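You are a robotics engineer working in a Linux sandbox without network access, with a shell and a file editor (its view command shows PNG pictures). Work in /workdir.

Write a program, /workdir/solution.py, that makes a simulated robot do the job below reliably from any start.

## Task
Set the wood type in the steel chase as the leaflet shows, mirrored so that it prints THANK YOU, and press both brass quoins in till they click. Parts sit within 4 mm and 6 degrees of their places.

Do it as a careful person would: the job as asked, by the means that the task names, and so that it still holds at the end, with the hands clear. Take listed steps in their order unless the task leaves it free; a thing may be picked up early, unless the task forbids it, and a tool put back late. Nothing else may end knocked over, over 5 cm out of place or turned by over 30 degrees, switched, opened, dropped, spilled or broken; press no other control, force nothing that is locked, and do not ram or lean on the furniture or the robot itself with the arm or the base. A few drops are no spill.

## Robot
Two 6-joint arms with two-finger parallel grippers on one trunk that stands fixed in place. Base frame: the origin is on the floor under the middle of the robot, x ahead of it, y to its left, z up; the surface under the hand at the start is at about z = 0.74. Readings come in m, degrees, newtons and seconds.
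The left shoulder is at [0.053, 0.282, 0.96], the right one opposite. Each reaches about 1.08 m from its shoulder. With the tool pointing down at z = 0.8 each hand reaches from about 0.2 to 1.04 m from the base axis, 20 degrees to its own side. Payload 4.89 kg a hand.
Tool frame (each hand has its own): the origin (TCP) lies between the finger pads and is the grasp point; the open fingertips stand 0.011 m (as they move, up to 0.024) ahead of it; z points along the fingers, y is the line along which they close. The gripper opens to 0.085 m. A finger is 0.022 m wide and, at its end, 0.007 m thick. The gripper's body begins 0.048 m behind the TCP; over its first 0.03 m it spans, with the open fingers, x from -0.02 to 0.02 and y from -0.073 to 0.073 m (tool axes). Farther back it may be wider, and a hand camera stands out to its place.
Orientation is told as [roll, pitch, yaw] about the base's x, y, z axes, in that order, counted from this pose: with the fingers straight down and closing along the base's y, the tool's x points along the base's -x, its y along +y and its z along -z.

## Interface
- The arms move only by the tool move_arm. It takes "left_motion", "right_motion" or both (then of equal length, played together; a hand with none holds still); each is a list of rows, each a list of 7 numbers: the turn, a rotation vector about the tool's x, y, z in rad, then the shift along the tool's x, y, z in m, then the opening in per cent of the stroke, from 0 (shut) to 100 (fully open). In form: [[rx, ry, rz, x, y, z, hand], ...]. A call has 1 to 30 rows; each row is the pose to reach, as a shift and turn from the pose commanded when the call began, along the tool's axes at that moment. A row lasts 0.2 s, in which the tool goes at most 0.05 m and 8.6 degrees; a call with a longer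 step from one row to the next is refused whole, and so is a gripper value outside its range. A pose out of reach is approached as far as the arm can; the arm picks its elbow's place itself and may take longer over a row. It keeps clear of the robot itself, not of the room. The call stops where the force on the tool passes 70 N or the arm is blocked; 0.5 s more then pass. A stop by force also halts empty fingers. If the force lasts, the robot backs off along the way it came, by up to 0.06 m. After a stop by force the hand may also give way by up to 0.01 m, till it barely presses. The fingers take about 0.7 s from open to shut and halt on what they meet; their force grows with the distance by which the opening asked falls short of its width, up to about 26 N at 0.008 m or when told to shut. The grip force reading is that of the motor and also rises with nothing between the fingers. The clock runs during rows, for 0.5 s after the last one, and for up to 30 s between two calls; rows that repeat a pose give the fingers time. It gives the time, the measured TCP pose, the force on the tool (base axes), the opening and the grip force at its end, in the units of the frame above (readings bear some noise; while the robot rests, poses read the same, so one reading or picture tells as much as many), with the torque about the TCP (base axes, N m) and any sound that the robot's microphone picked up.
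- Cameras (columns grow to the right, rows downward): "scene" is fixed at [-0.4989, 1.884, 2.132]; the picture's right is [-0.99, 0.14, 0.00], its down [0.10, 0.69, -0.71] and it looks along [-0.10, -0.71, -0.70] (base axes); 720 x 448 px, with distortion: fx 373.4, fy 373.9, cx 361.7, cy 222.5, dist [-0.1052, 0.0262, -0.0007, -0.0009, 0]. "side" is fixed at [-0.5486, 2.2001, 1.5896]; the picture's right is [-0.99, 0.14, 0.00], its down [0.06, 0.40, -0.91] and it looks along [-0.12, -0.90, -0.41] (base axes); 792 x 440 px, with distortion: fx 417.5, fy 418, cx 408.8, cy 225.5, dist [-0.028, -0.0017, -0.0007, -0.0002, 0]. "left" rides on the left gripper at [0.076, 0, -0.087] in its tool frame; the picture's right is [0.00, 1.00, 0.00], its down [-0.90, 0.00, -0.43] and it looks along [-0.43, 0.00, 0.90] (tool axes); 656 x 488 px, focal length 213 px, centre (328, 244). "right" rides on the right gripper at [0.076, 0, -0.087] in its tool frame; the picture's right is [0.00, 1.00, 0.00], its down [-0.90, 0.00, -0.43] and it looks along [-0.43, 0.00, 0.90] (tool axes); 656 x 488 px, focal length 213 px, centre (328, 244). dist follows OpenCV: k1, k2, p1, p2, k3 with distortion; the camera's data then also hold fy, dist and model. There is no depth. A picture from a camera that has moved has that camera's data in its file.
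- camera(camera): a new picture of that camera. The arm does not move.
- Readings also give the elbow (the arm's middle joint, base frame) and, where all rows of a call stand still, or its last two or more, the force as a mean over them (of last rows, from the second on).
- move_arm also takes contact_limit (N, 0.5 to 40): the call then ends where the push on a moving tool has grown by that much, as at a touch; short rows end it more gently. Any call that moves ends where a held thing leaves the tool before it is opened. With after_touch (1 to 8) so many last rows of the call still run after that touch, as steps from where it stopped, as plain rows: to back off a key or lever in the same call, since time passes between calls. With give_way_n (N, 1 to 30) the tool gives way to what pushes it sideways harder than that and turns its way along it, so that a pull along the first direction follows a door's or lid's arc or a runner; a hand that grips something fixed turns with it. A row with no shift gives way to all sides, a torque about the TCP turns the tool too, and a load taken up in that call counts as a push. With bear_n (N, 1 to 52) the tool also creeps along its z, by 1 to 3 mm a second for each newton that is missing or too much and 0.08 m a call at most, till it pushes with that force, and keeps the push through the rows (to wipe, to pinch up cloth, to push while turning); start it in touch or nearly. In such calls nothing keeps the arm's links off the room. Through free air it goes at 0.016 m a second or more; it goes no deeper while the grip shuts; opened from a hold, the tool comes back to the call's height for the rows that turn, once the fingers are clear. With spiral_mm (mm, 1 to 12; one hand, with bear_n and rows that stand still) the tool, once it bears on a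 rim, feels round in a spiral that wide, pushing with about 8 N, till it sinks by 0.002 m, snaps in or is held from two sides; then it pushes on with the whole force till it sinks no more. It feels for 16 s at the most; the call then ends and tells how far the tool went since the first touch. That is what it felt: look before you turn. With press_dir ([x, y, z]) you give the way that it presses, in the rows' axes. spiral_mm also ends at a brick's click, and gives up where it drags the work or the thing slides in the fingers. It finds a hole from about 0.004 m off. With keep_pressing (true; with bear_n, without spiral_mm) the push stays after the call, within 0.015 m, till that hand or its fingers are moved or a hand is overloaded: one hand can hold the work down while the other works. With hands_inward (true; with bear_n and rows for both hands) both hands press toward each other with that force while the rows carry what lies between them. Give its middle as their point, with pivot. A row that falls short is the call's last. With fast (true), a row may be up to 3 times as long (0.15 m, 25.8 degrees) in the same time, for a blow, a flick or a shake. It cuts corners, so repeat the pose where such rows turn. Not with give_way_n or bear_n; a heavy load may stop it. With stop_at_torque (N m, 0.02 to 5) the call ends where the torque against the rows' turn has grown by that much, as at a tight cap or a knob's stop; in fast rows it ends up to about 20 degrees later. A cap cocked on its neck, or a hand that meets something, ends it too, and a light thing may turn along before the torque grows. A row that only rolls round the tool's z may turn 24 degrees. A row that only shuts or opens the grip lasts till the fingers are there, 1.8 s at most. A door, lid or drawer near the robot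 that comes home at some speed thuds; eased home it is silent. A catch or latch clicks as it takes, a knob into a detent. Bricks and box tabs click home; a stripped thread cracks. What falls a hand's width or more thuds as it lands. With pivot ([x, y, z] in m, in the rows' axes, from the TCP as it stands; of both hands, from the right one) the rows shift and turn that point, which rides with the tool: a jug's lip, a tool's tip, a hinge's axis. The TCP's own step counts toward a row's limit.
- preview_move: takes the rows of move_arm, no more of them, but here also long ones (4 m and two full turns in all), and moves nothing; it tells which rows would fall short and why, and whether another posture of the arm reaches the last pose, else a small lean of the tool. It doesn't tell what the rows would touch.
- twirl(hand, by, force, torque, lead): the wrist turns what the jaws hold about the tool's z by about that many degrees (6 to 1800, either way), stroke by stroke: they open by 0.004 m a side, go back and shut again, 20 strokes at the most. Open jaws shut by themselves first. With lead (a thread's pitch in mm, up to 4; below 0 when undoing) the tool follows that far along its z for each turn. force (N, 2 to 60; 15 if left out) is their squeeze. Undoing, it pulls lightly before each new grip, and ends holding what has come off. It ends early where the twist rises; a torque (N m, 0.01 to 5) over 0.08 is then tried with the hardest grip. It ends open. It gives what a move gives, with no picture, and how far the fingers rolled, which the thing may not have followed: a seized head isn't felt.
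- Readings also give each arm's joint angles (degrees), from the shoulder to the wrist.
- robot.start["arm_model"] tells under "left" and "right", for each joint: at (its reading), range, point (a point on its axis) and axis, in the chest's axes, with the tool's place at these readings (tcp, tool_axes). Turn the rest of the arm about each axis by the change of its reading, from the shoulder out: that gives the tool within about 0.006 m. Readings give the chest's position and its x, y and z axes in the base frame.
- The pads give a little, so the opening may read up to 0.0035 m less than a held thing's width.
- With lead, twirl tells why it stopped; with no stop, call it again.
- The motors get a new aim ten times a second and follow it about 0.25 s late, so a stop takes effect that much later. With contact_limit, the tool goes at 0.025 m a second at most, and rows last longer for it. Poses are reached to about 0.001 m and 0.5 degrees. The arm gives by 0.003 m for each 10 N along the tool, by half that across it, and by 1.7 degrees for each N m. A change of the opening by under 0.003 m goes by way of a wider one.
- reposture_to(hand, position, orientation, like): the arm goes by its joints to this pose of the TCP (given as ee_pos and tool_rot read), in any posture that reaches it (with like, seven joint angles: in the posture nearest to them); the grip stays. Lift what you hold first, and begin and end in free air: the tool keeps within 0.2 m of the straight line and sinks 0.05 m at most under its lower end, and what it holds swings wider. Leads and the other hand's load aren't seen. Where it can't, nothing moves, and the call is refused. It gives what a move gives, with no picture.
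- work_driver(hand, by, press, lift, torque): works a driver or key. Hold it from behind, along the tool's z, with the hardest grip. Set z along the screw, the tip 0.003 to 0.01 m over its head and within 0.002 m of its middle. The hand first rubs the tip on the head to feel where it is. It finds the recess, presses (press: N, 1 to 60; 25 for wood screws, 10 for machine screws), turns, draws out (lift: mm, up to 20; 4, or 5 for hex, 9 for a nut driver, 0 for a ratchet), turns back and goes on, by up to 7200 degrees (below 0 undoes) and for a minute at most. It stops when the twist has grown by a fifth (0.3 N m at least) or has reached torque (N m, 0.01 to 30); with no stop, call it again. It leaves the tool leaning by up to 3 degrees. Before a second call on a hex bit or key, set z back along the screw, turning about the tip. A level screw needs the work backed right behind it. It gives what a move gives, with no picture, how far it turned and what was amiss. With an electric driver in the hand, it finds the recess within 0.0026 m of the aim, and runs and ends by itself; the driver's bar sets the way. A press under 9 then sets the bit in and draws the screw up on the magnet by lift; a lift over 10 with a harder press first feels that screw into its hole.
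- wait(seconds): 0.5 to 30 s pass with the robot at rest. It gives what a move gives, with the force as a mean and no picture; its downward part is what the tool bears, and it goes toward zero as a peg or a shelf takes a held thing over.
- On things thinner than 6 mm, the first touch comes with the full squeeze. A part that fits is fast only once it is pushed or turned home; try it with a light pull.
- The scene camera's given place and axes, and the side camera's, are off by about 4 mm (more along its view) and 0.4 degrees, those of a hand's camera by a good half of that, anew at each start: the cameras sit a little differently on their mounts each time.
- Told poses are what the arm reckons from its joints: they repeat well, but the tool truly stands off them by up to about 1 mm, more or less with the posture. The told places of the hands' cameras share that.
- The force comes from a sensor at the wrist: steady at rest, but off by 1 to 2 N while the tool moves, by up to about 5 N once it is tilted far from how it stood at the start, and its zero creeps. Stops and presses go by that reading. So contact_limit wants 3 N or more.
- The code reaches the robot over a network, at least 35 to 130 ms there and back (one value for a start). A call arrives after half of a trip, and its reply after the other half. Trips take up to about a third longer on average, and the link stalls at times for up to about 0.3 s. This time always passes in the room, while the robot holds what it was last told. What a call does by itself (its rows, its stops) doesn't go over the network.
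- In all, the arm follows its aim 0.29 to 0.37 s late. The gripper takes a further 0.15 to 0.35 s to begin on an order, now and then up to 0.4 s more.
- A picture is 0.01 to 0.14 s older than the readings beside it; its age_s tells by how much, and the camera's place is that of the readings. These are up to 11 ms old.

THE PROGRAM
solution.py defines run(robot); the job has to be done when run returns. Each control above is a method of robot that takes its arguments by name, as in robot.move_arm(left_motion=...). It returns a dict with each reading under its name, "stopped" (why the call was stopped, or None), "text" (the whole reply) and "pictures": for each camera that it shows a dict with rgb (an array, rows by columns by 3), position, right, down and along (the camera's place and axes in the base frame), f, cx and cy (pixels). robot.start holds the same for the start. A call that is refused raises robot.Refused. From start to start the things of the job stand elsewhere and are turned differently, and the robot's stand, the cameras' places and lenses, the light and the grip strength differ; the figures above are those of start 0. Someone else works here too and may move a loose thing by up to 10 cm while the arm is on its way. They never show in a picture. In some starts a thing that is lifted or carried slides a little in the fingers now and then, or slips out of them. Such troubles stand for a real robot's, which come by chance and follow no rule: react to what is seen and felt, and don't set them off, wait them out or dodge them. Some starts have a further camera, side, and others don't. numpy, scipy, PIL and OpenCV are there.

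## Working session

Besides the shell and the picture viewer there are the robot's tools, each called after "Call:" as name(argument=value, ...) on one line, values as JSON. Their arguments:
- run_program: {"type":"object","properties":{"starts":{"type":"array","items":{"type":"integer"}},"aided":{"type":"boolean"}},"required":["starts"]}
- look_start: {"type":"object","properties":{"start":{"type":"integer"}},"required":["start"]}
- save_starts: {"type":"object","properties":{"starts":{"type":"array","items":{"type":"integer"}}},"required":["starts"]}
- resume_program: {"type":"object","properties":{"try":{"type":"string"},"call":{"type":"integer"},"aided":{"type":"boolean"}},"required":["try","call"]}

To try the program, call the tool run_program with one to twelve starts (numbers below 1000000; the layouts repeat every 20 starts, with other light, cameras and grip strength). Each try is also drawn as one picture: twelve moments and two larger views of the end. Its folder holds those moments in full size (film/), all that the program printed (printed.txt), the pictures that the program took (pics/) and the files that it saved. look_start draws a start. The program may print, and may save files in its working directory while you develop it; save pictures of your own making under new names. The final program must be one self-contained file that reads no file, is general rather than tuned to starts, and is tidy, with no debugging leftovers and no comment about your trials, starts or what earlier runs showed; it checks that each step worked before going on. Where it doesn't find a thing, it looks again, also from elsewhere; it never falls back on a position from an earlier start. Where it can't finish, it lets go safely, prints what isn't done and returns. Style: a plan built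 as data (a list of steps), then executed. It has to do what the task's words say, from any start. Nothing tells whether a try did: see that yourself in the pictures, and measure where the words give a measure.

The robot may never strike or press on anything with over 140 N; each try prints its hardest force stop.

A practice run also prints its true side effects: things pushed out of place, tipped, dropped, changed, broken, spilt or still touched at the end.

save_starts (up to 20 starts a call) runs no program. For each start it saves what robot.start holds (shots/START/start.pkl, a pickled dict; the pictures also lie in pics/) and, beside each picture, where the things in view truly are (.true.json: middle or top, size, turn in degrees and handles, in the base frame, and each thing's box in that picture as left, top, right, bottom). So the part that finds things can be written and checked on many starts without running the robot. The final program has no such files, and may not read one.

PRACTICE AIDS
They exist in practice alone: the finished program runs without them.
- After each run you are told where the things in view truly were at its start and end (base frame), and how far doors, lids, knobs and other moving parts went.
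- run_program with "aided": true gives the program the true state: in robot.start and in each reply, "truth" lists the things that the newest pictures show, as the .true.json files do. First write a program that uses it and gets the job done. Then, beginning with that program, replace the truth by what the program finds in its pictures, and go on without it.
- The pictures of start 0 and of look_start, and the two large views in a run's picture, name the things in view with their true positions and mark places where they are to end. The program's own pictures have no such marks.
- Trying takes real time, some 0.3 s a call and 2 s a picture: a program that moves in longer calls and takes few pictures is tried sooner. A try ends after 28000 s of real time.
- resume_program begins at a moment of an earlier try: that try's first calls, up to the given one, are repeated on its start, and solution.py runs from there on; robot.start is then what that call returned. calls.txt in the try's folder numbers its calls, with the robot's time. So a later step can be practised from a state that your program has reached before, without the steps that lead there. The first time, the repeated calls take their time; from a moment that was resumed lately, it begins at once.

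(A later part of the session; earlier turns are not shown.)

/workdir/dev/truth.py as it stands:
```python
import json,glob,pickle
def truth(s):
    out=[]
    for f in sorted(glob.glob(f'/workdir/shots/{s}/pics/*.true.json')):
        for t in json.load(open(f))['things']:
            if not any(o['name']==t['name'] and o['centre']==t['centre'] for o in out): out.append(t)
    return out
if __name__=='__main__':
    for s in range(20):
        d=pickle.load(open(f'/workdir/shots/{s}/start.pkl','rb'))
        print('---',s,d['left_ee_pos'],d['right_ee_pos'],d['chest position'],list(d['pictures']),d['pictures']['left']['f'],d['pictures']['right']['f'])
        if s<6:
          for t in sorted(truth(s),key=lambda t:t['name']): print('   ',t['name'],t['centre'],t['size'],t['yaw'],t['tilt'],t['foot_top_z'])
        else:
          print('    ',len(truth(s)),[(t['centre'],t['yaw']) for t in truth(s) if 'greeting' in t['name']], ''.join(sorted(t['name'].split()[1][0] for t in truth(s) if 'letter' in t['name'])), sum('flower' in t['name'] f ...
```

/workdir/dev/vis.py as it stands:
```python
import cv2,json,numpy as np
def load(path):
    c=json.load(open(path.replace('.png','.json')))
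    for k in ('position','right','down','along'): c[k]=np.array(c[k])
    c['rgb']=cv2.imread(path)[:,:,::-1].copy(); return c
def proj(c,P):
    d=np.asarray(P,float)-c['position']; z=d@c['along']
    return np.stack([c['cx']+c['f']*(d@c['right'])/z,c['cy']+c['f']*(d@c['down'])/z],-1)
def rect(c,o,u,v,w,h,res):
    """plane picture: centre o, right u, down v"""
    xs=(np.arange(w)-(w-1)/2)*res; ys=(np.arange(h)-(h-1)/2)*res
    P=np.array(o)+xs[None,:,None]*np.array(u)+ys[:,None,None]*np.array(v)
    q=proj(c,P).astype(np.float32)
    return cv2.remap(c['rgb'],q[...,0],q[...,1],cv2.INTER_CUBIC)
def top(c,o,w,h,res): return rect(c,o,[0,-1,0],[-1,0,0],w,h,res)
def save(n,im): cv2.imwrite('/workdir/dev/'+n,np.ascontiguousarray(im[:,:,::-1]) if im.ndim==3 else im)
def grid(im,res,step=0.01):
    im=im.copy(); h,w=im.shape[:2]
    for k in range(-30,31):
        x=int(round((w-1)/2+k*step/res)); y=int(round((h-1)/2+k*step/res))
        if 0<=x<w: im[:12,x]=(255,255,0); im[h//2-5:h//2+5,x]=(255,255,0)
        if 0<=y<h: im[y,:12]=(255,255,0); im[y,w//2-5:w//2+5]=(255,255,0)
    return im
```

```bash
cd /workdir; cat src/50_find.py src/60_grips.py
```

```text
# ---------------------------------------------------------------- finding and reading the parts

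BRASS_TINT = 0.5


def decor(board, chase):
    """Boxes round what is fixed and yet has the colour of a part: rail, board edges, leaflet, red mark."""
    edges = [box((-301, 301), (-151, -149), (-9, 0)), *(box((x - 1, x + 1), (-150, 150), (-9, 0)) for x in (-300, 300))]
    return placed(board.frame, edges + [BOARD.boxes[1], LEAFLET]) + placed(chase.frame, [box((-9, 9), (42, 57), (0, 1))])


def evidence_of(view, known):
    """A map: 1 where something unknown shows, -1 on bare ground, 0 behind known boxes."""
    hidden = cv2.dilate(view.stencil(known + view.gripper), disc(3))
    return view.solidity * (hidden == 0)


def fullness(views, known, grid):
    """How surely each point of the grid lies inside something unknown, up to 1."""
    total, count = np.zeros((2,) + grid.shape[:2])
    for view in views:
        pixels = view.project(grid)
        votes = sample(evidence_of(view, known), pixels) * view.covers(pixels)
        votes *= np.minimum(1, (0.28 / np.linalg.norm(grid - view.eye, axis=2)) ** 4)
        total += np.where(votes < 0, 2 * votes, votes)
        count += np.abs(votes)
    return np.maximum(total / (count + 0.3), -0.5).astype(np.float32)


def best_views(views, point, count):
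    """The nearest views that show the point well inside the picture and clear of the fingers."""
    corners = point + 12 * MM * CORNERS
    usable = [view for view in views if view.covers(view.project(corners)).all()
              and Solids(view.gripper).hide(corners, view.eye).sum() < 3]
    return sorted(usable, key=lambda view: norm(view.eye - point))[:count]


def correlation(a, b, weights):
    a, b = (v - np.average(v, weights=weights) for v in (a, b))
    return float((weights * a) @ b / np.sqrt(((weights * a) @ a) * ((weights * b) @ b) + 1e-9))


def legibility(thing, views, others):
    """How well a block's face agrees with its glyph, up to 1; None if no view shows that face."""
    shape, marks, weights = thing.shape, [], []
    ink = shape.inked(shape.face)
    for view in views:
        ray = unit(apply(inverse(thing.frame), view.eye) - shape.half[2] * Z)
        if ray[2] < 0.4:
            continue
        walls = np.maximum(*(shape.inked(shape.face + k * RELIEF * MM * ray / ray[2]) for k in (0.5, 1)))
        points = apply(thing.frame, shape.face + (ink > 0.5)[..., None] * RELIEF * MM * Z)
        pixels = view.project(points)
        shown = ~Solids(others + view.gripper).hide(points.reshape(-1, 3), view.eye) & view.covers(pixels).ravel()
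        if shown.mean() > 0.7:
            plain = np.where(ink > 0.5, 1, 1.05 - walls).ravel() * shown
            wood = sample(view.woodiness, pixels).ravel()
            marks.append(correlation(np.minimum(wood, np.percentile(wood, 80)), -ink.ravel(), plain))
            weights.append((ray[2] / norm(view.eye - thing.place)) ** 2)
    return float(np.average(marks, weights=weights)) if marks else None


def yellowness(thing, views):
    """The green to blue tint of a thing where glare washes it out least."""
    points = apply(thing.frame, CORNERS * thing.half * 0.5)
    return np.percentile([sample(view.colour, view.project(points)[None])[..., 1] for view in views], 70)


def glyph_guesses(block, views):
    """Blocks of type that the faces of an unread block suggest."""
    guesses = []
    patch = level_grid((0, 0), (38 * MM, 38 * MM), MM, 0)
    for attitude in CUBE_TURNS:
        frame = block.frame @ pose(axes=attitude)
        height = np.abs(attitude[:, 2]) @ block.half
        facing = [(unit(view.eye - block.place) @ frame[:3, 2], view) for view in views]
        facing = sorted((pair for pair in facing if pair[0] > 0.45), key=lambda pair: -pair[0])[:3]
        if not facing:
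            continue
        pictures = [sample(view.woodiness, view.project(apply(frame, patch + (height + 2 * MM) * Z)))
                    for _, view in facing]
        for shape in TYPE.values():
            template = -shape.inked(shape.face)
            maps = [cv2.matchTemplate(picture, template, cv2.TM_CCOEFF_NORMED) for picture in pictures]
            peaks = [np.subtract(np.unravel_index(m.argmax(), m.shape), (np.array(m.shape) - 1) / 2) for m in maps]
            middle = np.r_[np.median(peaks, axis=0) * MM, height - shape.half[2]]
            guesses.append(Thing(shape, frame @ pose(middle), score=np.mean([m.max() for m in maps])))
    return guesses


def refit(thing, views, others, reaches=(3, 2, 1.5, 1.5), sigmas=None):
    """Fits a thing anew; for type, the score also tells how well the glyph reads."""
    if sigmas is None:
        sigmas = leeway(4, 8, 0.1) if thing.shape is BLANK else leeway(4, 8)
    thing = fit(thing, views, others, sigmas, reaches)
    if thing.shape.glyph:
        mark = legibility(thing, views, others)
        thing.score = thing.score if mark is None else (thing.score + mark) / 2
    return thing


def levelled(thing, views, others):
    """A thing that lies all but flat, fitted again as lying flat on what is under it."""
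    upward = thing.frame[2, :3]
    axis = np.abs(upward).argmax()
    if norm(np.delete(upward * thing.half, axis), 1) > 1.5 * MM:
        return thing
    flat = thing.at(pose(thing.place, turn(turn_onto(thing.frame[:3, axis] * np.sign(upward[axis]), Z))
                         @ thing.frame[:3, :3]))
    gaps = np.array([TABLE_Z, BOARD_Z, FLOOR_Z]) - flat.corners[:, 2].min()
    gap = gaps[np.abs(gaps).argmin()]
    resting = abs(gap) < 2 * MM and thing.shape is not BLANK
    flat = flat.at(shifted(flat.frame, resting * gap * Z))
    flat = fit(flat, views, others, leeway((2, 2, 0.1 if resting else 2), (0.01, 0.01, 3)), (1.5, 1.5))
    return thing.at(flat.frame)


def distinct(things, symmetries):
    """The things without those that repeat an earlier one's shape and attitude."""
    kept = []
    for thing in things:
        if not any(other.shape is thing.shape and np.trace(other.frame[:3, :3].T @ thing.frame[:3, :3] @ s) > 2.97
                   for other in kept for s in symmetries[:None if thing.shape.either_way else 1]):
            kept.append(thing)
    return kept


def ranked(things):
    return sorted(things, key=lambda thing: -thing.score)


def recognise(spot, views, others, known):
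    """The type, quoin or unread block at a spot. It is sure if no other reading comes near."""
    evidence = [evidence_of(view, known) for view in views]
    tilts = [0 * X] + [22 * DEG * way for way in (X, Y, -X, -Y)]
    starts = [pose(spot, turn(tilt) @ turn(yaw * DEG * Z)) for tilt in tilts for yaw in (0, 30, 60)]
    outlines = [fit(Thing(BLANK, start), views, others, leeway(8, 20, 0.15), (8, 6, 4, 3), evidence=evidence)
                for start in starts]
    blocks = distinct(ranked(refit(block, views, others) for block in ranked(outlines)[:6]), CUBE_TURNS)[:3]
    if yellowness(blocks[0], views) > BRASS_TINT:
        guesses = [Thing(QUOIN, block.frame).turned(attitude) for block in blocks for attitude in CUBE_TURNS
                   if np.abs(attitude[:, 1]) @ block.half > block.half.max() - 2 * MM]
        guesses = distinct(guesses, HALF_TURNS)
    else:
        guesses = ranked(guess for block in blocks for guess in glyph_guesses(block, views))
        guesses = distinct([guess for guess in guesses[:30] if guess.score > 0.45], HALF_TURNS)[:7]
    parts = distinct(ranked(refit(guess, views, others) for guess in guesses), HALF_TURNS)
    if not parts or not matches(parts[0]) or parts[0].score < blocks[0].score - 0.15:
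        return levelled(blocks[0], views, others)
    parts[0].sure = parts[0].score - max((part.score for part in parts[1:]), default=0) > 0.08
    return levelled(parts[0], views, others)


def matches(thing):
    """Whether a fit is good enough to be believed."""
    return thing.score > (0.64 if thing.shape.glyph else 0.6 if thing.shape is BAR else 0.48)


def faces_up(thing):
    return thing.frame[2, 2] > 0.7


def find_bar(views, others, known, grid):
    """The spacing bar, found as a long streak, or None."""
    full, cell = fullness(views, known, grid), norm(grid[1, 0] - grid[0, 0])
    stencil = level_grid((0, 0), (160 * MM, 160 * MM), cell, 0)
    guesses = []
    for yaw in np.arange(0, 180, 3) * DEG:
        kernel = (np.abs(stencil @ turn(yaw * Z))[..., :2] < (75 * MM, 8 * MM)).all(2).astype(np.float32)
        streak = cv2.filter2D(full, -1, kernel / kernel.sum(), borderType=cv2.BORDER_CONSTANT)
        guesses.append(Thing(BAR, pose(grid.reshape(-1, 3)[streak.argmax()], turn(yaw * Z)), score=streak.max()))
    guess = max(guesses, key=lambda guess: guess.score)
    if guess.score < 0.45:
        return None
    views = best_views(views, guess.place, 8)
    evidence = [evidence_of(view, known) for view in views]
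    bars = [fit(guess.turned(turn(roll * DEG * X)), views, others, leeway(10, 15), (10, 7, 5, 3),
                evidence=evidence) for roll in (0, 25, -25, 90)]
    bar = ranked(refit(bar, views, others) for bar in bars)[0]
    bar.sure = True
    return levelled(bar, views, others) if matches(bar) else None


def is_gone(thing, views, known):
    """Whether the views show bare ground where a thing was."""
    views = best_views(views, thing.place, 3)
    core = apply(thing.frame, CORNERS * thing.half * 0.5)[None]
    return bool(views) and fullness(views, known, core).mean() < -0.1


# ---------------------------------------------------------------- grips and slots

Grip = namedtuple("Grip", "thing tool width opening")
Slot = namedtuple("Slot", "shape row x")

SETTING_DEPTH = 6.5 * MM
FINGER_GAPS = (6 * MM, 3 * MM)
ROW_Y, TYPE_GAP = 26.6 * MM, 0.25 * MM
FAR, NEAR = 1, -1


def grip_on(thing, closing, approach, tips, gap):
    """A grip, given in the thing's axes: the closing line, the way of the fingers and the place of their tips."""
    width = 2 * np.abs(closing) @ thing.boxes[0][1]
    tool = pose(tips - fingertip(width) * approach, np.column_stack([np.cross(closing, approach), closing, approach]))
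    return Grip(thing, tool, width, width + 2 * gap)


def grip_skin(grip):
    return hand_skin(round(grip.opening / MM), round(grip.width / MM))


def lean_of(tool):
    return np.arccos(np.clip(-tool[2, 2], -1, 1))


def setting_grips(thing):
    """Grips with which a part can go straight into the chase.

    Type is held near its top, since the fingers must stop above the bar, and a little toward
    the open end of its row, so that they miss its neighbour.
    """
    if thing.shape is BLANK:
        return []
    if thing.shape is BAR:
        twins = [thing, thing.turned(turn(np.pi * X))]
        tips = [(x * MM, 0, z * MM) for x in (0, 20, -20, 40, -40) for z in (-4, 1)]
    else:
        twins = [thing.turned(axes) for axes in HALF_TURNS[:2 if thing.shape.either_way else 1]]
        tips = [(min(0, thing.half[0] - FINGER_HALF_WIDTH - 2.5 * MM), 0, thing.half[2] - SETTING_DEPTH)]
    grips = [grip_on(twin, closing, -Z, np.array(tip), gap)
             for tip in tips for gap in FINGER_GAPS for closing in (Y, -Y) for twin in twins]
    return [grip for grip in grips if lean_of(grip.thing.frame @ grip.tool) < 42 * DEG]


def moving_grips(thing):
    """Grips for moving a part or tipping it over, the surest first."""
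    grips, middle = [], thing.shape.boxes[0][0][:3, 3]
    for aside, reach, gap, slant in itertools.product((0, 7, -7), (3, -3), FINGER_GAPS, (0, 35, -35)):
        for axes in CUBE_TURNS:
            across, closing, approach = (axes @ turn(slant * DEG * Y)).T
            if np.abs(closing) @ thing.half < 20 * MM:
                tips = middle + (aside * across + reach * approach) * MM
                grips.append(grip_on(thing, closing, approach, tips, gap))
    return [grip for grip in grips if lean_of(thing.frame @ grip.tool) < 62 * DEG]


def can_stand(grip, up):
    """Whether a grip can set its thing down with this direction of the thing pointing up."""
    foot = (grip.thing.at(np.eye(4)).corners @ up).min()
    return -grip.tool[:3, 2] @ up > np.cos(58 * DEG) and (apply(grip.tool, grip_skin(grip)) @ up).min() > foot + MM


def uprightness(thing, up):
    """How good an attitude is. An unread block is best turned so that other faces show."""
    if thing.shape is BLANK:
        return -abs(up @ thing.frame[2, :3])
    return abs(up[2]) if thing.shape is BAR else up[2] - 0.1 * abs(up[1])


def onward_grips(thing):
    """Grips that take a resting part a step nearer to the chase."""
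    better = [up for up in FACES if uprightness(thing, up) > uprightness(thing, thing.frame[2, :3]) + 0.5]
    return setting_grips(thing)[:4] or [grip for grip in moving_grips(thing) if any(can_stand(grip, up) for up in better)]


def row_of_slots(row, names):
    """Slots from the right-hand wall on, as the robot sees it, which mirrors the line for printing."""
    slots, edge = [], POCKET_X * MM
    for shape in (TYPE[name] for name in names):
        slots.append(Slot(shape, row, edge - TYPE_GAP - shape.half[0]))
        edge -= TYPE_GAP + 2 * shape.half[0]
    return slots


def quoin_slot(row):
    return Slot(QUOIN, row, -POCKET_X * MM + QUOIN.half[0] + 0.7 * MM)


def seat_of(slot):
    """Where a slot's part ends, in the chase's frame."""
    return pose((slot.x, slot.row * ROW_Y, slot.shape.half[2] - POCKET_DEPTH))


def is_seated(part, slot):
    """Whether a part, given in the chase's frame, stands in its slot. A quoin may stand proud till it is pressed."""
    offset = np.abs(part.place - seat_of(slot)[:3, 3])
    limits = np.array([5 if slot.shape.glyph else 3, 2, 6 if slot.shape is QUOIN else 1.8]) * MM
    return (offset < limits).all() and norm(turn_vector(part.frame)) < (9 if slot.shape is QUOIN else 5) * DEG
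```

```bash
cd /workdir; cat src/70_bench.py
```

```text
# ---------------------------------------------------------------- the bench: what is known, looking and moving

HEADROOM = CHASE_Z + 21 * MM
HOVER = 45 * MM


class Bench:
    """What the robot knows of the bench, and how it looks round and moves there."""

    def __init__(self, robot):
        self.arms = [Arm(robot, "left"), Arm(robot, "right")]
        self.chase = self.board = None
        self.loose = []
        self.form = {}
        self.out = set(self.arms)
        self.shunned = []
        self.surveys = 0

    # -- the room

    @property
    def middle(self):
        return np.array([0.55, 0, CHASE_Z]) if self.chase is None else self.chase.place

    def parts(self, without=None):
        """The boxes of all loose and set parts."""
        set_parts = [part.at(self.chase.frame @ part.frame) for part in self.form.values() if part is not without]
        return boxes_of([thing for thing in self.loose if thing is not without] + set_parts)

    def screens(self, without=None):
        """The boxes that may hide a part."""
        return self.parts(without) + self.chase.boxes + self.board.boxes

    def known(self, without=None):
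        """The boxes that account for wood and brass in a picture."""
        return self.parts(without) + decor(self.board, self.chase)

    def obstacles(self, without=None):
        if self.board is None:
            return []
        return self.screens(without) + placed(self.board.frame, [TABLE, LEAFLET, SIDE_WALL])

    def arms_for(self, place):
        """The arms that may work at a place, the nearer one first."""
        side = place[1] - self.middle[1]
        return sorted((arm for arm in self.arms if arm.sign * side > -0.12), key=lambda arm: -arm.sign * side)

    def fits(self, arm, tool, points, obstacles, margin):
        """Whether the arm reaches a pose with the hand's points and its own joints clear of the obstacles."""
        if any(other is arm and norm(bad[:3, 3] - tool[:3, 3]) < radius and angle_between(bad, tool) < 15 * DEG
               for other, bad, radius in self.shunned):
            return False
        near = Solids(boxes_near(obstacles, tool[:3, 3], 0.22))
        if near.distance(apply(tool, points)).min() < margin:
            return False
        joints = arm.solve(tool)
        return joints is not None and Solids(obstacles).distance(arm.forward(joints)[1][2:]).min() > 80 * MM

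    # -- moving

    def travel(self, arm, target, opening=None, held=None, onward=()):
        """Takes a hand to a pose by the lowest clear way, with the other arm parked."""
        for other in self.out - {arm}:
            self.park(other)
        self.out.add(arm)
        self.cross(arm, target, opening, held, onward)

    def park(self, arm):
        self.cross(arm, pose((0.45, self.middle[1] + 0.38 * arm.sign, 1.05), tool_axes()), FULL_OPENING)
        self.out.discard(arm)

    def cross(self, arm, target, opening=None, held=None, onward=()):
        """onward are poses that the hand must be able to take next."""
        joints = arm.solve(target)
        if joints is not None:
            way = self.lowest_way(arm, target, joints, opening, held)
            if arm.can_follow(way + list(onward)):
                if not arm.follow(way, opening):
                    raise Setback(f"the {arm.side} hand was stopped on its way: {arm.stopped}")
                if norm(arm.tool[:3, 3] - target[:3, 3]) < 5 * MM and angle_between(arm.tool, target) < 3 * DEG:
                    return
        self.shunned.append((arm, target, 50 * MM))
        raise OutOfReach(f"the {arm.side} hand cannot reach {target[:3, 3].round(3)}")

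    def lowest_way(self, arm, target, joints, opening, held):
        widths = sorted((round(arm.opening / MM), round((opening or arm.opening) / MM)))
        points = np.vstack([hand_skin(*widths[::-1])] + ([skin(held.boxes, 10 * MM)] if held else []))
        tall = Solids([(frame, half) for frame, half in self.obstacles()
                       if apply(frame, CORNERS * half)[:, 2].max() > CHASE_Z + 14 * MM])
        for height in (0, 0.825, 0.85, 0.88, 0.92, 0.98):
            up, across, down = arm.way_to(target, joints, height)
            clouds = (apply(tool, points) for tool in ([arm.tool] + up)[-1:] + across)
            if all(cloud[:, 2].min() > HEADROOM - MM and tall.distance(cloud).min() > 6 * MM for cloud in clouds):
                break
        return up + across + down or [target]

    # -- looking

    def view(self, arm, point, distance, yaw=0.0, pitch=0.0, row=145):
        """A picture of a point, from farther off if need be; None if the hand cannot get there."""
        for extra in (0, 0.03, 0.06):
            tool = aimed_at(point, distance + extra, yaw, pitch, row)
            if self.fits(arm, tool, hand_skin(85, 85), self.obstacles(), 12 * MM):
                with suppress(OutOfReach):
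                    self.travel(arm, tool, FULL_OPENING)
                    return arm.look()
        return None

    def views(self, arm, aims):
        return [view for view in (self.view(arm, *aim) for aim in aims) if view]

    def close_ups(self, place, yaw, distance):
        """Pictures of a place from above and aslant from four sides."""
        yaws = sorted((yaw + k * np.pi / 2 + np.pi) % (2 * np.pi) - np.pi for k in range(4))
        aims = [(place, distance, np.clip(yaw, -150 * DEG, 150 * DEG), -20 * DEG, 235) for yaw in yaws]
        aims.insert(2, (place, distance - 0.01, yaws[1]))
        return self.views(self.arms_for(place)[0], aims)

    def get_bearings(self):
        """Finds the chase, calibrates both hands on it and finds the board."""
        self.chase = self.board = None
        self.find_the_chase()
        views = []
        for arm in self.arms:
            aims = [(self.middle + (x, arm.sign * y, 0), distance, -arm.sign * yaw * DEG, pitch * DEG)
                    for x, y, distance, yaw, pitch in CALIBRATION_AIMS]
            own = self.views(arm, aims)
            self.chase = calibrate(arm, own, self.chase, 20 * MM)
            self.feel_the_floor(arm)
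            self.chase = calibrate(arm, own, self.chase, 0.3 * MM)
            views += own
            self.board = find_board(views, self.chase)
        if self.board is None:
            raise Setback("the work board is not to be seen")

    def find_the_chase(self):
        """Looks for the chase from high up, from one place after another."""
        for x, y, yaw in SEARCH_AIMS:
            point = self.middle + (x, y, 0)
            view = self.view(self.arms_for(point)[0], point, 0.28, yaw * DEG)
            chase = view and find_chase(view, boxes_of(self.form.values()))
            if chase:
                self.chase = chase.at(pose((*chase.place[:2], CHASE_Z), turn(heading(chase.frame) * Z)))
                return
        raise Setback("the chase is not to be seen")

    def feel_the_floor(self, arm):
        """Touches the empty chase's floor with shut fingers, which tells the arm's true height."""
        over = pose((*self.middle[:2], FLOOR_Z + fingertip(0)), tool_axes())
        self.travel(arm, backed_off(over, HOVER), 0.0)
        arm.line(backed_off(over, 8 * MM), contact_limit=6)
        arm.play([arm.tool] * 12, bear_n=4)
        error = over[2, 3] - arm.tool[2, 3]
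        print('DBG floor', arm.side, error, arm.text)
        if abs(error) < 4 * MM:
            arm.lift += error
            arm.tool = shifted(arm.tool, error * Z)
        arm.line(backed_off(over, HOVER))

    def survey(self):
        """Looks over the whole bench, each time from other places, and lists the loose parts anew."""
        turn_of, self.surveys = self.surveys % 3, self.surveys + 1
        xs, ys = SURVEY_AIMS[turn_of]
        views = []
        for arm in sorted(self.arms, key=lambda arm: arm not in self.out):
            aims = [(self.middle + (x, arm.sign * y, 0), 0.22, -arm.sign * 25 * DEG * turn_of)
                    for k, y in enumerate(ys) for x in xs[::1 if k % 2 else -1]]
            views += self.views(arm, aims)
        self.loose = []
        self.scan(views, self.middle - 0.05 * X, (0.54, 1.04))

    def scan(self, views, centre, size):
        """Forgets the loose things that the views show to be gone and lists those they show anew."""
        self.loose = [thing for thing in self.loose if not is_gone(thing, views, self.known(thing))]
        grid = level_grid(centre[:2], size, 2 * MM, FLOOR_Z + 2 * MM)
        in_front = apply(inverse(self.board.frame), grid)[..., 1] < 140 * MM
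        if BAR not in [thing.shape for thing in self.loose + list(self.form.values())]:
            self.loose += filter(None, [find_bar(views, self.screens(), self.known(), grid)])
        full = cv2.GaussianBlur(fullness(views, self.known(), grid) * in_front, (0, 0), 2.5)
        explained, added = self.parts(), []
        while len(added) < 25:
            near = Solids(boxes_near(explained, centre, norm(size))).distance(grid[full > 0]) < 7 * MM
            full[full > 0] *= ~near
            if full.max() < 0.5:
                break
            spot = grid.reshape(-1, 3)[full.argmax()]
            seen = best_views(views, spot, 6)
            thing = recognise(spot, seen, self.screens(), self.known()) if len(seen) > 1 else Thing(BLANK, pose(spot))
            thing.sure &= len(seen) > 2 and thing.shape is not QUOIN and faces_up(thing)
            self.loose.append(thing)
            added.append(thing)
            explained = thing.boxes + [(pose(spot), np.full(3, 5 * MM))]
            print('DBG found', describe(thing))
        return added

    def examine(self, thing):
        """Looks closely at a doubtful thing from all sides, and lists it anew."""
        level = np.abs(thing.frame[2, :3]).argmin()
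        distance, span = (0.22, 0.36) if thing.shape is BAR else (0.16, 0.22)
        views = self.close_ups(thing.place, np.arctan2(thing.frame[1, level], thing.frame[0, level]), distance)
        self.loose.remove(thing)
        for found in self.scan(views, thing.place, (span, span)):
            if norm(found.place - thing.place) < 25 * MM:
                found.sure = True

    def see_chase(self, views, held=()):
        """Fits the chase anew, since it lies loose on the board."""
        chase = fit(self.chase, views, self.parts() + list(held), leeway((3, 3, 0.2), (0.01, 0.01, 2)), (4, 3, 2, 1.5))
        print('DBG chase', describe(chase))
        if chase.score < 0.4:
            raise Setback("the chase is not where it was")
        self.chase = chase

    def form_views(self, yaws=(-90, 0, 90)):
        arm = next(iter(self.out), self.arms[0])
        return self.views(arm, [(self.middle, 0.19, yaw * DEG, -8 * DEG, 190) for yaw in yaws])

    def stands(self, slot, views):
        """Whether a set part shows in its slot; if so, its place is brought up to date."""
        part = self.form[slot]
        views = best_views(views, apply(self.chase.frame, part.place), 6)
        if not views or (slot.shape is BAR and len(self.form) > 1):
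            return True
        others, reaches = self.screens(part), (4, 3, 2, 1.5)
        flat = pose((*part.place[:2], seat_of(slot)[2, 3]), turn(heading(part.frame) * Z))
        sigmas = leeway((3, 3, 3 if slot.shape is QUOIN else 0.2), (0.2, 0.2, 2))
        for aside in (0, -3.5, 3.5):
            level = refit(part.at(self.chase.frame @ shifted(flat, aside * MM * X)), views, others, reaches, sigmas)
            free = refit(level, views, others, reaches)
            fits = [found.at(inverse(self.chase.frame) @ found.frame) for found in (level, free)]
            print('DBG form', slot.shape.name, ((fits[0].place - seat_of(slot)[:3, 3]) / MM).round(1), round(level.score, 2), round(free.score, 2), end='; ')
            for found in fits[free.score > level.score + 0.15:]:
                if matches(found) and is_seated(found, slot):
                    part.frame = found.frame
                    return True
        return False

    def check_form(self, views):
        """Makes sure that all set parts stand in their slots; any that does not counts as loose again."""
        self.see_chase(views)
        doubtful = [slot for slot in self.form if not self.stands(slot, views)]
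        print()
        if doubtful:
            views = views + self.form_views((-135, -45, 45, 135))
            self.see_chase(views)
            strays = [slot for slot in doubtful if not self.stands(slot, views)]
            print('DBG doubtful', [s.shape.name for s in doubtful], [s.shape.name for s in strays])
            if strays:
                self.form = {slot: part for slot, part in self.form.items() if slot not in strays}
                self.scan(views, self.middle, (0.2, 0.26))
                raise Setback(f"the {strays[0].shape.name} does not stand in its slot")


SEARCH_AIMS = [(0, 0, 0), (0, 0, 40), (0, 0.15, 0), (0, -0.15, 0), (-0.12, 0, -40), (0, 0.3, 0), (0, -0.3, 0)]
CALIBRATION_AIMS = [(0.13, 0.1, 0.22, 0, 0), (0, 0.15, 0.22, 0, 0), (-0.15, 0.1, 0.22, 0, 0), (0, 0, 0.2, 0, -20),
                    (0, 0, 0.14, 0, 0), (0, 0, 0.2, 0, 25), (0, -0.1, 0.2, 0, 0), (0, 0, 0.2, 80, 20),
                    (0, 0, 0.2, -80, 20)]
SURVEY_AIMS = [((-0.15, -0.01, 0.13), (0.1, 0.3)), ((-0.23, -0.08, 0.08), (0.03, 0.2, 0.38)),
               ((-0.18, 0, 0.16), (0.05, 0.22, 0.4))]
```

```bash
cd /workdir; cat src/80_job.py src/89_debug.py src/90_plan.py; cat build.sh dev/rep.sh
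```

```text
# ---------------------------------------------------------------- the work

BAR_TOP = 2 * BAR.half[2] - POCKET_DEPTH
PRESS_FORCES = (12, 25, 45)


class Compositor(Bench):
    """Fetches the parts and sets them."""

    def __init__(self, robot):
        super().__init__(robot)
        self.carried = None
        self.clicked = set()

    # -- fetching

    def locate(self, shape):
        """A loose part of this shape; failing that, a block that has to be turned over to be read."""
        surveyed = False
        for _ in range(30):
            wanted = [thing for thing in self.loose if thing.shape is shape]
            doubtful = [thing for thing in self.loose if not thing.sure]
            unread = [thing for thing in self.loose if thing.shape is BLANK and matches(thing)]
            lying = [thing for thing in self.loose if thing.shape.glyph and not faces_up(thing)]
            if wanted and wanted[-1].sure:
                return wanted[-1]
            if wanted:
                self.examine(wanted[-1])
            elif doubtful:
                self.examine(min(doubtful, key=lambda thing: (thing.shape is not BLANK, thing.score)))
            elif not surveyed:
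                self.survey()
                surveyed = True
            elif shape.glyph and unread + lying:
                return (ranked(unread) + ranked(lying)[::-1])[0]
            else:
                break
        raise Setback(f"no loose {shape.name} is to be seen")

    def grip_fits(self, arm, grip, frame, obstacles, margin=1.5 * MM):
        tool = frame @ grip.tool
        return self.fits(arm, tool, grip_skin(grip), obstacles, margin) and arm.solve(backed_off(tool, HOVER)) is not None

    def free_places(self, arm, thing):
        """Level places on the arm's side with room all round, the nearest first."""
        grid = level_grid(self.middle[:2] + (-0.04, arm.sign * 0.15), (0.32, 0.44), 10 * MM, CHASE_Z - 2 * MM).reshape(-1, 3)
        radius = norm(thing.half[:2])
        room = Solids([part for part in self.screens(thing) if part[1][:2].min() < 0.1]).distance(grid) - radius
        past_edge = (np.abs(apply(inverse(self.board.frame), grid))[:, :2] - BOARD.boxes[0][1][:2]).max(1)
        grid[:, 2] = np.where(past_edge < 0, BOARD_Z, TABLE_Z)
        cost = np.linalg.norm(grid - thing.place, axis=1) + 20 * np.maximum(45 * MM - room, 0)
        cost[(np.abs(past_edge) < radius + 25 * MM) | (room < 15 * MM)] = np.inf
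        places = []
        while len(places) < 4 and np.isfinite(cost.min()):
            places.append(grid[cost.argmin()])
            cost[np.linalg.norm(grid - places[-1], axis=1) < 70 * MM] = np.inf
        return places

    def find_rest(self, arm, thing, grips):
        """A grip and a free place at which it sets the thing down as nearly upright as can be, or None.

        From that place the hand must be able to take the thing on.
        """
        obstacles, places = self.obstacles(thing), self.free_places(arm, thing)
        for up in sorted(FACES, key=lambda up: -uprightness(thing, up)):
            able = [grip for grip in grips if can_stand(grip, up)]
            stood = turn(turn_onto(thing.frame[:3, :3] @ up, Z)) @ thing.frame[:3, :3]
            for place, yaw in itertools.product(places, (0, 45, -45, 90, -90, 135, -135, 180) if able else ()):
                rest = thing.at(pose(place, turn(yaw * DEG * Z) @ stood))
                rest.frame[2, 3] += place[2] - rest.corners[:, 2].min()
                grip = next((grip for grip in able if self.grip_fits(arm, grip, rest.frame, obstacles, MM)), None)
                if grip and any(self.grip_fits(arm, later, later.thing.frame, obstacles, 3 * MM) for later in onward_grips(rest)):
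                    return grip, rest.frame
        return None

    def plan_pick(self, thing):
        """Arm, grip and resting pose, or None. There is no resting pose if the part can go straight to the chase."""
        obstacles, arms = self.obstacles(thing), self.arms_for(thing.place)
        for margin, arm in itertools.product((3 * MM, 1.5 * MM), arms):
            for grip in setting_grips(thing):
                if self.grip_fits(arm, grip, grip.thing.frame, obstacles, margin):
                    return arm, grip, None
        for margin, arm in itertools.product((1.5 * MM, 0), arms):
            grips = [grip for grip in moving_grips(thing) if self.grip_fits(arm, grip, thing.frame, obstacles, margin)]
            found = self.find_rest(arm, thing, grips)
            if found:
                return (arm, *found)
        return None

    def drag(self, thing):
        """Draws a part that the fingers cannot get round into the open, with shut fingers on its top."""
        others, points = Solids(self.screens(thing)), skin(thing.boxes, 5 * MM)
        points = points[points[:, 2] > points[:, 2].min() + 4 * MM]
        shifts = [30 * MM * turn(k * 22.5 * DEG * Z)[:, 0] for k in range(16)]
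        shift = max(shifts, key=lambda shift: min(others.distance(points + k * shift).min() for k in (0.3, 0.6, 1)))
        top = np.r_[thing.place[:2], thing.corners[:, 2].max() + fingertip(0)] + 0.1 * shift
        for arm, yaw in itertools.product(self.arms_for(thing.place), (0, 90, 45, -45)):
            tool = pose(top, tool_axes(yaw * DEG))
            if self.fits(arm, tool, hand_skin(0, 0), self.obstacles(thing), MM):
                self.travel(arm, backed_off(tool, 20 * MM), 0.0)
                arm.line(backed_off(tool, -4 * MM), step=3 * MM, contact_limit=4)
                arm.play([shifted(arm.tool, max(k, 0) / 12 * shift) for k in range(-3, 13)], bear_n=6)
                print('DBG dragged', shift, arm.tool[:3, 3] - top, arm.text)
                arm.line(backed_off(arm.tool, HOVER))
                thing.frame, thing.sure = shifted(thing.frame, shift), False
                return
        raise Setback(f"the fingers find no room at the {thing.shape.name}")

    def pick(self, arm, thing, grip):
        """Looks once more, grips the thing and lifts it."""
        tool = grip.thing.frame @ grip.tool
        views = self.views(arm, [(thing.place, 0.19 if thing.shape is BAR else 0.15, arm.lean_and_yaw(tool)[1])])
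        self.travel(arm, backed_off(tool, HOVER), grip.opening, onward=[tool])
        views.append(arm.look())
        others = self.screens(thing)
        found = levelled(refit(grip.thing, views, others, sigmas=leeway((4, 4, 0.3), (2, 2, 4))), views, others)
        print('DBG pick', describe(found), ((found.place - thing.place) / MM).round(1))
        latest = fit(found, views[-1:], others, leeway(1, 1))
        print('DBG latest', round(latest.score, 2))
        if not matches(found) or latest.score < 0.3 or norm(found.place - thing.place) > 4 * MM:
            thing.sure = False
            raise Setback(f"the {thing.shape.name} is not where it was")
        thing.frame = found.frame
        self.scan(views, thing.place, (0.12, 0.12))
        if not self.grip_fits(arm, grip, found.frame, self.obstacles(thing), -0.5 * MM):
            raise Setback(f"something is in the way at the {thing.shape.name}")
        tool = found.frame @ grip.tool
        arm.settle(backed_off(tool, 22 * MM + grip.tool[:3, 2] @ grip.tool[:3, 3] + fingertip(grip.width)))
        thing.sure = False
        if not arm.line(tool, contact_limit=5):
            self.shunned.append((arm, tool, 8 * MM))
            raise Setback(f"the fingers met something at the {thing.shape.name}")
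        arm.set_opening(0.0)
        print('DBG closed', arm.opening, grip.width, ((arm.tool - tool)[:3, 3] / MM).round(1), arm.force)
        if not -5 * MM < arm.opening - grip.width < 2 * MM:
            arm.set_opening(grip.opening)
            raise Setback(f"the fingers did not close on the {thing.shape.name} as they should")
        held = found.at(shifted(inverse(grip.tool), (inverse(arm.tool) @ tool)[:3, 3] * (1, 0, 1)))
        self.loose = [other for other in self.loose if other is not thing]
        self.carried = arm, held
        return held

    def put_down(self, arm, held, rest):
        """Lowers what the hand holds till it touches, and lets go."""
        tool = rest @ inverse(held.frame)
        self.travel(arm, shifted(tool, 12 * MM * Z), held=held)
        arm.line(shifted(tool, -3 * MM * Z), step=3 * MM, contact_limit=4)
        self.let_go(arm)
        self.loose.append(Thing(held.shape, rest, held.stretch))

    def let_go(self, arm):
        arm.set_opening(arm.opening + 10 * MM)
        self.carried = None
        arm.line(backed_off(arm.tool, HOVER), step=15 * MM)

    def fetch(self, shape):
        """Takes a part up in its setting grip, after standing it upright in the open if need be."""
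        for _ in range(8):
            thing = self.locate(shape)
            plan = self.plan_pick(thing)
            if plan is None:
                self.drag(thing)
                continue
            arm, grip, rest = plan
            print('DBG plan', describe(thing), arm.side, grip.tool.round(3).tolist(), grip.opening, None if rest is None else rest.round(3).tolist())
            try:
                held = self.pick(arm, thing, grip)
            except OutOfReach:
                continue
            if rest is None:
                return arm, held
            self.put_down(arm, held, rest)
        raise Setback(f"the {shape.name} will not stand upright")

    # -- setting

    def see_held(self, arm, held):
        """Fits the held part and the chase to one picture, so that the camera's errors cancel."""
        view, axes = arm.look(), arm.tool[:3, :3]
        found = fit(held.at(arm.tool @ held.frame), [view], [], leeway((2, 1, 0.2), (0.1, 0.2, 0.2)), (4, 3, 2, 1.5),
                    axes, held=True)
        slid = ranked(fit(held.at(arm.tool @ shifted(held.frame, down * MM * Z) @ pose(axes=turn(pitch * DEG * Y))), [view], [],
                          leeway((4, 1, 3), (0.3, 8, 0.3)), (6, 4, 3, 2, 1.5), axes, held=True)
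                      for down in (0, 4) for pitch in (0, 15, -15))[0]
        for f in (found, slid):
            print('DBG held', arm.opening, round(f.score, 2), (((inverse(arm.tool) @ f.frame) - held.frame)[:3, 3] / MM).round(2),
                  (turn_vector(inverse(arm.tool) @ f.frame @ inverse(held.frame)) / DEG).round(2))
        if slid.score > found.score + 0.25:
            found = slid
        if arm.opening < 2 * held.half[1] - 6 * MM or found.score < 0.35:
            raise Setback(f"the {held.shape.name} is not in the fingers as it was")
        held.frame = inverse(arm.tool) @ found.frame
        self.see_chase([view], found.boxes)

    def tool_for(self, held, x, y, foot):
        """The tool pose that holds a part upright with its foot at this place of the chase."""
        return self.chase.frame @ pose((x, y, foot + held.half[2])) @ inverse(held.frame)

    def lower_bar(self, arm, held, slot):
        self.travel(arm, self.tool_for(held, 0, 0, 22 * MM), held=held)
        arm.line(self.tool_for(held, 0, 0, 4 * MM), contact_limit=5)
        self.see_held(arm, held)
        arm.settle(self.tool_for(held, 0, 0, 3 * MM))
        print('DBG bar at', (inverse(self.chase.frame) @ arm.tool @ held.frame).round(4).tolist())
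        arm.line(self.tool_for(held, 0, 0, -12 * MM), step=2 * MM, contact_limit=5)
        foot = (inverse(self.chase.frame) @ arm.tool @ held.frame)[2, 3] - held.half[2]
        print('DBG bar foot', foot, arm.text)
        if foot > -MM:
            arm.play([arm.tool] * 3, bear_n=10, spiral_mm=2)
            print('DBG spiral', arm.text)
        elif foot > -7 * MM:
            arm.play([arm.tool] * 8, bear_n=8)
            print('DBG borne', (inverse(self.chase.frame) @ arm.tool @ held.frame)[2, 3] - held.half[2], arm.text)

    def lower_type(self, arm, held, slot):
        """Lowers type or a quoin beside its place, brings it to the bar, down and along the row."""
        row = [part.place[0] - part.half[0] for other, part in self.form.items() if other.row == slot.row]
        beside = min(slot.x, min(row, default=1) - held.half[0]) - 3 * MM
        outer, inner = slot.row * (ROW_Y + 1.5 * MM), slot.row * (ROW_Y - 0.6 * MM)
        self.travel(arm, self.tool_for(held, beside, outer, 23 * MM), held=held)
        self.see_held(arm, held)
        arm.settle(self.tool_for(held, beside, outer, 17 * MM))
        if not arm.line(self.tool_for(held, beside, outer, 3 * MM), contact_limit=5):
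            raise Setback(f"the {held.shape.name} met something over its slot")
        entry = slot.x if slot.shape is QUOIN else beside + MM
        tips = apply(inverse(held.frame), fingertip(2 * held.half[1]) * Z)[2] + held.half[2]
        deepest = BAR_TOP + MM - tips
        for more in (0, 1, 2):
            y = inner - slot.row * more * 0.7 * MM
            arm.settle(self.tool_for(held, entry, y, 3 * MM))
            arm.line(self.tool_for(held, entry, y, deepest), step=2 * MM, contact_limit=5)
            now = inverse(self.chase.frame) @ arm.tool @ held.frame
            foot = now[2, 3] - held.half[2]
            print('DBG lowered', (now[:3, 3] / MM).round(1), round(foot / MM, 1), round(deepest / MM, 1), arm.stopped, arm.force)
            if foot < -1.5 * MM:
                arm.settle(self.tool_for(held, slot.x, y, max(deepest, foot + MM * bool(arm.stopped))))
                print('DBG slid', ((inverse(self.chase.frame) @ arm.tool @ held.frame)[:3, 3] / MM).round(1), slot.x, arm.force)
                return
        raise Setback(f"the {held.shape.name} does not go into its slot")

    def adopt(self, slot):
        """Takes a part that was thought loose, but stands in this slot, into the form."""
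        for thing in self.loose:
            for axes in HALF_TURNS[:2 if thing.shape.either_way else 1]:
                part = thing.at(inverse(self.chase.frame) @ thing.frame).turned(axes)
                if thing.shape is slot.shape and slot not in self.form and is_seated(part, slot):
                    self.form[slot] = part
                    self.loose = [other for other in self.loose if other is not thing]

    def set_part(self, slot):
        self.adopt(slot)
        if slot in self.form:
            return
        arm, held = self.fetch(slot.shape)
        clicks = arm.clicks
        (self.lower_bar if slot.shape is BAR else self.lower_type)(arm, held, slot)
        self.let_go(arm)
        self.form[slot] = held.at(seat_of(slot))
        if arm.clicks > clicks:
            self.clicked.add(slot)
        aim = apply(self.chase.frame, seat_of(slot)[:3, 3] * 0.6), 0.17, arm.lean_and_yaw(arm.tool)[1]
        self.check_form([arm.look()] + self.views(arm, [aim]))

    def press_quoin(self, slot):
        """Presses a quoin down with shut fingers, harder and harder till it clicks."""
        arm, quoin = next(iter(self.out)), self.form[slot]
        top = apply(self.chase.frame, quoin.place + quoin.half[2] * Z - 2 * MM * X)
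        tool = pose(top + fingertip(0) * Z, tool_axes(heading(self.chase.frame) + np.pi / 2))
        self.travel(arm, backed_off(tool, 20 * MM), 0.0)
        arm.settle(backed_off(tool, 8 * MM))
        clicks = arm.clicks
        arm.line(backed_off(tool, -8 * MM), step=2 * MM, contact_limit=5)
        print('DBG touch', arm.tool[2, 3] - fingertip(0), arm.text)
        for force in PRESS_FORCES:
            arm.play([arm.tool] * 8, bear_n=force)
            print('DBG press', force, arm.tool[2, 3] - fingertip(0), arm.text, arm.force)
            if arm.clicks > clicks:
                self.clicked.add(slot)
            if slot in self.clicked:
                break
        arm.line(backed_off(tool, HOVER))
        if slot not in self.clicked:
            raise Setback("the quoin did not click")

    def proofread(self):
        self.check_form(self.form_views())

    def withdraw(self):
        for arm in list(self.out):
            self.park(arm)

    # -- after a setback

    def free_the_hands(self):
        """Sets down what is still held and raises the hands. Gives the place where a part was left or lost."""
        place = None
        if self.carried is not None:
            arm, held = self.carried
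            thing = held.at(arm.tool @ held.frame)
            grip = Grip(thing, inverse(held.frame), arm.opening, arm.opening + 10 * MM)
            found = arm.opening > 10 * MM and self.find_rest(arm, thing, [grip])
            if found:
                self.put_down(arm, held, found[1])
            else:
                self.let_go(arm)
            place = found[1][:3, 3] if found else thing.place
        for arm in self.out:
            if arm.tool[2, 3] < HEADROOM + fingertip(0) + 5 * MM:
                arm.line(backed_off(arm.tool, HOVER), step=15 * MM)
        return place

    def recover(self, afresh):
        """Frees the hands and looks again at what may have changed; afresh, at all loose parts."""
        place = self.free_the_hands()
        if self.board is None:
            return
        if place is not None:
            self.loose.append(Thing(BLANK, pose((*place[:2], CHASE_Z))))
            self.examine(self.loose[-1])
        try:
            self.see_chase(self.form_views((0,)))
        except Setback:
            self.find_the_chase()
            self.see_chase(self.form_views())
        if afresh:
            self.survey()


import pickle


def record(tag, self, arm, held):
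    arm.look()
    reply = LAST['reply']
    if 'truth' in reply:
        with open('held.pkl', 'ab') as f:
            pickle.dump(dict(tag=tag, call=NOW[0], side=arm.side, picture=reply['pictures'][arm.side], mount=arm.mount, lift=arm.lift, grey=arm.grey,
                             tool=arm.tool, opening=arm.opening, held=held.frame, name=held.shape.name, chase=self.chase.frame, truth=reply['truth']), f)


_pick, _see_held, _let_go = Compositor.pick, Compositor.see_held, Compositor.let_go


def pick(self, arm, thing, grip):
    held = _pick(self, arm, thing, grip)
    record('closed', self, arm, held)
    return held


def see_held(self, arm, held):
    record('held', self, arm, held)
    return _see_held(self, arm, held)


def let_go(self, arm):
    record('release', self, arm, self.carried[1])
    return _let_go(self, arm)


Compositor.pick, Compositor.see_held, Compositor.let_go = pick, see_held, let_go


# ---------------------------------------------------------------- the plan

Step = namedtuple("Step", "what action slots", defaults=[()])
TYPE_SLOTS = row_of_slots(FAR, "THANK") + row_of_slots(NEAR, ["flower", "Y", "O", "U", "flower"])
PLAN = [
    Step("find the chase", Compositor.get_bearings),
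    Step("find the parts", Compositor.survey),
    Step("lay the spacing bar", Compositor.set_part, (Slot(BAR, 0, 0.0),)),
    *(Step(f"set the {slot.shape.name}", Compositor.set_part, (slot,)) for slot in TYPE_SLOTS),
    Step("proofread the type", Compositor.proofread),
    Step("put in the far quoin", Compositor.set_part, (quoin_slot(FAR),)),
    Step("press the far quoin", Compositor.press_quoin, (quoin_slot(FAR),)),
    Step("put in the near quoin", Compositor.set_part, (quoin_slot(NEAR),)),
    Step("press the near quoin", Compositor.press_quoin, (quoin_slot(NEAR),)),
    Step("check the locked form", Compositor.proofread),
    Step("take the hands away", Compositor.withdraw),
]
TRIES = 6


def run(robot):
    robot = Counted(robot)  # DBG
    compositor = Compositor(robot)
    setbacks, index = Counter(), 0
    while index < len(PLAN) and setbacks[index] < TRIES:
        step = PLAN[index]
        print('DBG STEP', step.what)
        try:
            step.action(compositor, *step.slots)
            index += 1
        except (Setback, robot.Refused) as setback:
            print(f"Setback at '{step.what}': {setback}")
            setbacks[index] += 1
            with suppress(Setback, robot.Refused):
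                compositor.recover(afresh=setbacks[index] % 3 == 0)
        empty = [k for k, step in enumerate(PLAN) if any(slot not in compositor.form for slot in step.slots)]
        index = min([index] + empty)
    if index == len(PLAN):
        print("THANK YOU is set and both quoins have clicked.")
        return
    for action in (compositor.free_the_hands, compositor.withdraw):
        with suppress(Setback, robot.Refused):
            action()
    print("Not done: " + "; ".join(step.what for step in PLAN[index:-1]))
cd /workdir; cat src/[0-9]*.py > solution.py; python3 -c "import solution" && python3 -m pyflakes solution.py 2>/dev/null; true
#!/bin/sh
# summary of runs: rep.sh 013
for d in /workdir/runs/$1_*; do echo "== $d  $(tail -1 $d/calls.txt)"; grep -E "Setback|EVENT|preview|doubtful|Not done|is set|Error|Warn|spiral|Traceback" $d/dbg.txt | cut -c1-${2:-230}; done
```

```bash
cd /workdir; cat dev/held.py dev/t7.py; cat dev/h.py; ls runs | tail -30
```

```text
exec(open('/workdir/dev/h.py').read())
def records(pat='019'):
    out=[]
    for f in sorted(glob.glob(f'/workdir/runs/{pat}_*/held.pkl')):
        with open(f,'rb') as fh:
            while True:
                try: r=pickle.load(fh)
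                except EOFError: break
                r['run']=f.split('start')[1].split('/')[0]
                r['shape']={'bar':BAR,'quoin':QUOIN}.get(r['name']) or TYPE.get(r['name'])
                if r['shape'] is None: continue
                w=r['tool']@r['held']; c=apply(w,r['shape'].boxes[0][0][:3,3])
                t=min(r['truth'],key=lambda t:norm(np.array(t['centre'])-c))
                r['err']=r['tool'][:3,:3].T@(np.array(t['centre'])-c)/MM; r['tilt']=t['tilt']; r['mytilt']=np.degrees(np.arccos(np.clip(w[2,2],-1,1)))
                r['t']=t
                out.append(r)
    return out
def view_of(r):
    A=FakeArm(r['side']); A.mount,A.lift,A.grey,A.opening=r['mount'],r['lift'],r['grey'],r['opening']
    return View(r['picture'],A)
exec(open('/workdir/dev/held.py').read())
R=records()
for tag in ('closed','held','release'):
  for side in ('left','right'):
    D=[]
    for r in R:
        if r['tag']!=tag or r['side']!=side: continue
        v=view_of(r); l=inverse(r['tool'])@shifted(v.told,r['lift']*Z)
        D.append(np.r_[(l[:3,3]-CAMERA_IN_TOOL[:3,3])/MM,turn_vector(l@inverse(CAMERA_IN_TOOL))/DEG])
    D=np.array(D); print(tag,side,D.mean(0).round(2),D.std(0).round(2))
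print(R[0]['picture'].keys())
for run in sorted({r['run'] for r in R}):
  for side in ('left','right'):
    rr=[r for r in R if r['run']==run and r['side']==side]
    E=np.array([r['err'] for r in rr if r['tag']=='closed' and r['mytilt']<10]); H=np.array([r['err'] for r in rr if r['tag']=='held'])
    print(run,side,'mount',(rr[0]['mount'][:3,3]/MM).round(1),(turn_vector(rr[0]['mount'])/DEG).round(2),'closed x',E[:,0].round(1),'held x',H[:,0].round(1))
"""offline harness"""
import sys,glob,json,pickle,time,re,os
sys.path.insert(0,'/workdir/dev')
src=''.join(open(f).read() for f in sorted(glob.glob('/workdir/src/[0-9]*.py')) if 'debug' not in f)+'\ndef describe(t): return desc(t)\n'
open('/workdir/dev/_all.py','w').write(src)
exec(compile(src,'/workdir/dev/_all.py','exec'))
from vis import load,save,rect
from truth import truth
np.set_printoptions(precision=2,suppress=True,linewidth=200)
class FakeArm:
    def __init__(s,side): s.side=side; s.mount=np.eye(4); s.grey=np.zeros(2); s.opening=0.085; s.lift=0; s.sign=1 if side=='left' else -1
def views_of(run,arm): return [View(load(f),arm) for f in sorted(glob.glob(f'/workdir/runs/{run}/pics/*_{arm.side}.png'))]
def draw(view,things,centre=None,size=60,scale=4,others=[]):
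    im=np.clip(view.rgb,0,255).astype(np.uint8)
    if centre is None: o=np.zeros(2); im=cv2.resize(im,None,fx=scale,fy=scale,interpolation=cv2.INTER_CUBIC)
    else:
        o=np.round(view.project(centre)-size/2)
        im=cv2.warpAffine(im,np.array([[scale,0,-o[0]*scale+(scale-1)/2],[0,scale,-o[1]*scale+(scale-1)/2]],float),(size*scale,size*scale),flags=cv2.INTER_CUBIC)
    for t in things:
        s=visible_edges(t,view,Solids(others))
        for p in s.pixels: cv2.circle(im,tuple(np.round((p-o)*scale+(scale-1)/2).astype(int)),1,(0,255,0),-1)
    return im
def tile(ims,cols):
    ims=list(ims)
    while len(ims)%cols: ims.append(ims[0]*0)
    return np.vstack([np.hstack(ims[i:i+cols]) for i in range(0,len(ims),cols)])
def setup(s):
    d=pickle.load(open('/workdir/dev/cal.pkl','rb'))[s]; allv=[]
    for side in ('left','right'):
        A=FakeArm(side); A.mount,A.grey,cf=d[side]; allv+=views_of(f'006_start{s}',A)[1:]
    return allv,Thing(CHASE,cf),Thing(BOARD,d['board'])
def tilt_of(t): return np.degrees(np.arccos(np.clip(t.frame[2,2],-1,1)))
def desc(t): return f'{t.shape.name:6.6s} {(t.place*1000).round(1)} yaw {heading(t.frame)/DEG:6.1f} tilt {tilt_of(t):5.1f} s {t.score:.2f}'+(f' {(t.half*2000).round(1)}' if t.shape is BLANK else '')
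def session(run):
    """calibrated fake arms, chase, board of a run; views by picture number"""
    arms={}; allv=[]; c=None
    for side in ('left','right'):
        A=arms[side]=FakeArm(side)
        fs=sorted(glob.glob(f'/workdir/runs/{run}/pics/*_{side}.png'),key=lambda f:int(os.path.basename(f).split('_')[0]))
        vs=[View(load(f),A) for f in fs[1:11 if side=='left' else 10]]
        if c is None: c=find_chase(vs.pop(0))
        c=calibrate(A,vs,c,0.3*MM); allv+=vs
    b=find_board(allv,c)
    files={int(os.path.basename(f).split('_')[0]):f for f in glob.glob(f'/workdir/runs/{run}/pics/*.png') if 'left' in f or 'right' in f}
    def get(n,opening=0.085):
        A=arms['left' if 'left' in files[n] else 'right']; A.opening=opening
        return View(load(files[n]),A)
    return c,b,sorted(files),get,files
def near_pics(files,point,dist=0.2):
    out=[]
    for n in sorted(files):
        d=json.load(open(files[n].replace('.png','.json')))
        r=np.array(point)-d['position']
        if np.linalg.norm(r)<dist and unit(r)@d['along']>0.85: out.append(n)
    return out
013_start9
014_start9
015_start9
016_start0
016_start2
016_start3
016_start6
016_start8
016_start9
017_start1
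017_start24
017_start25
017_start27
017_start30
017_start31
017_start32
017_start33
017_start34
017_start37
017_start38
017_start8
018_start8
019_start24
019_start30
019_start32
019_start33
019_start35
019_start36
019_start37
019_start39
```

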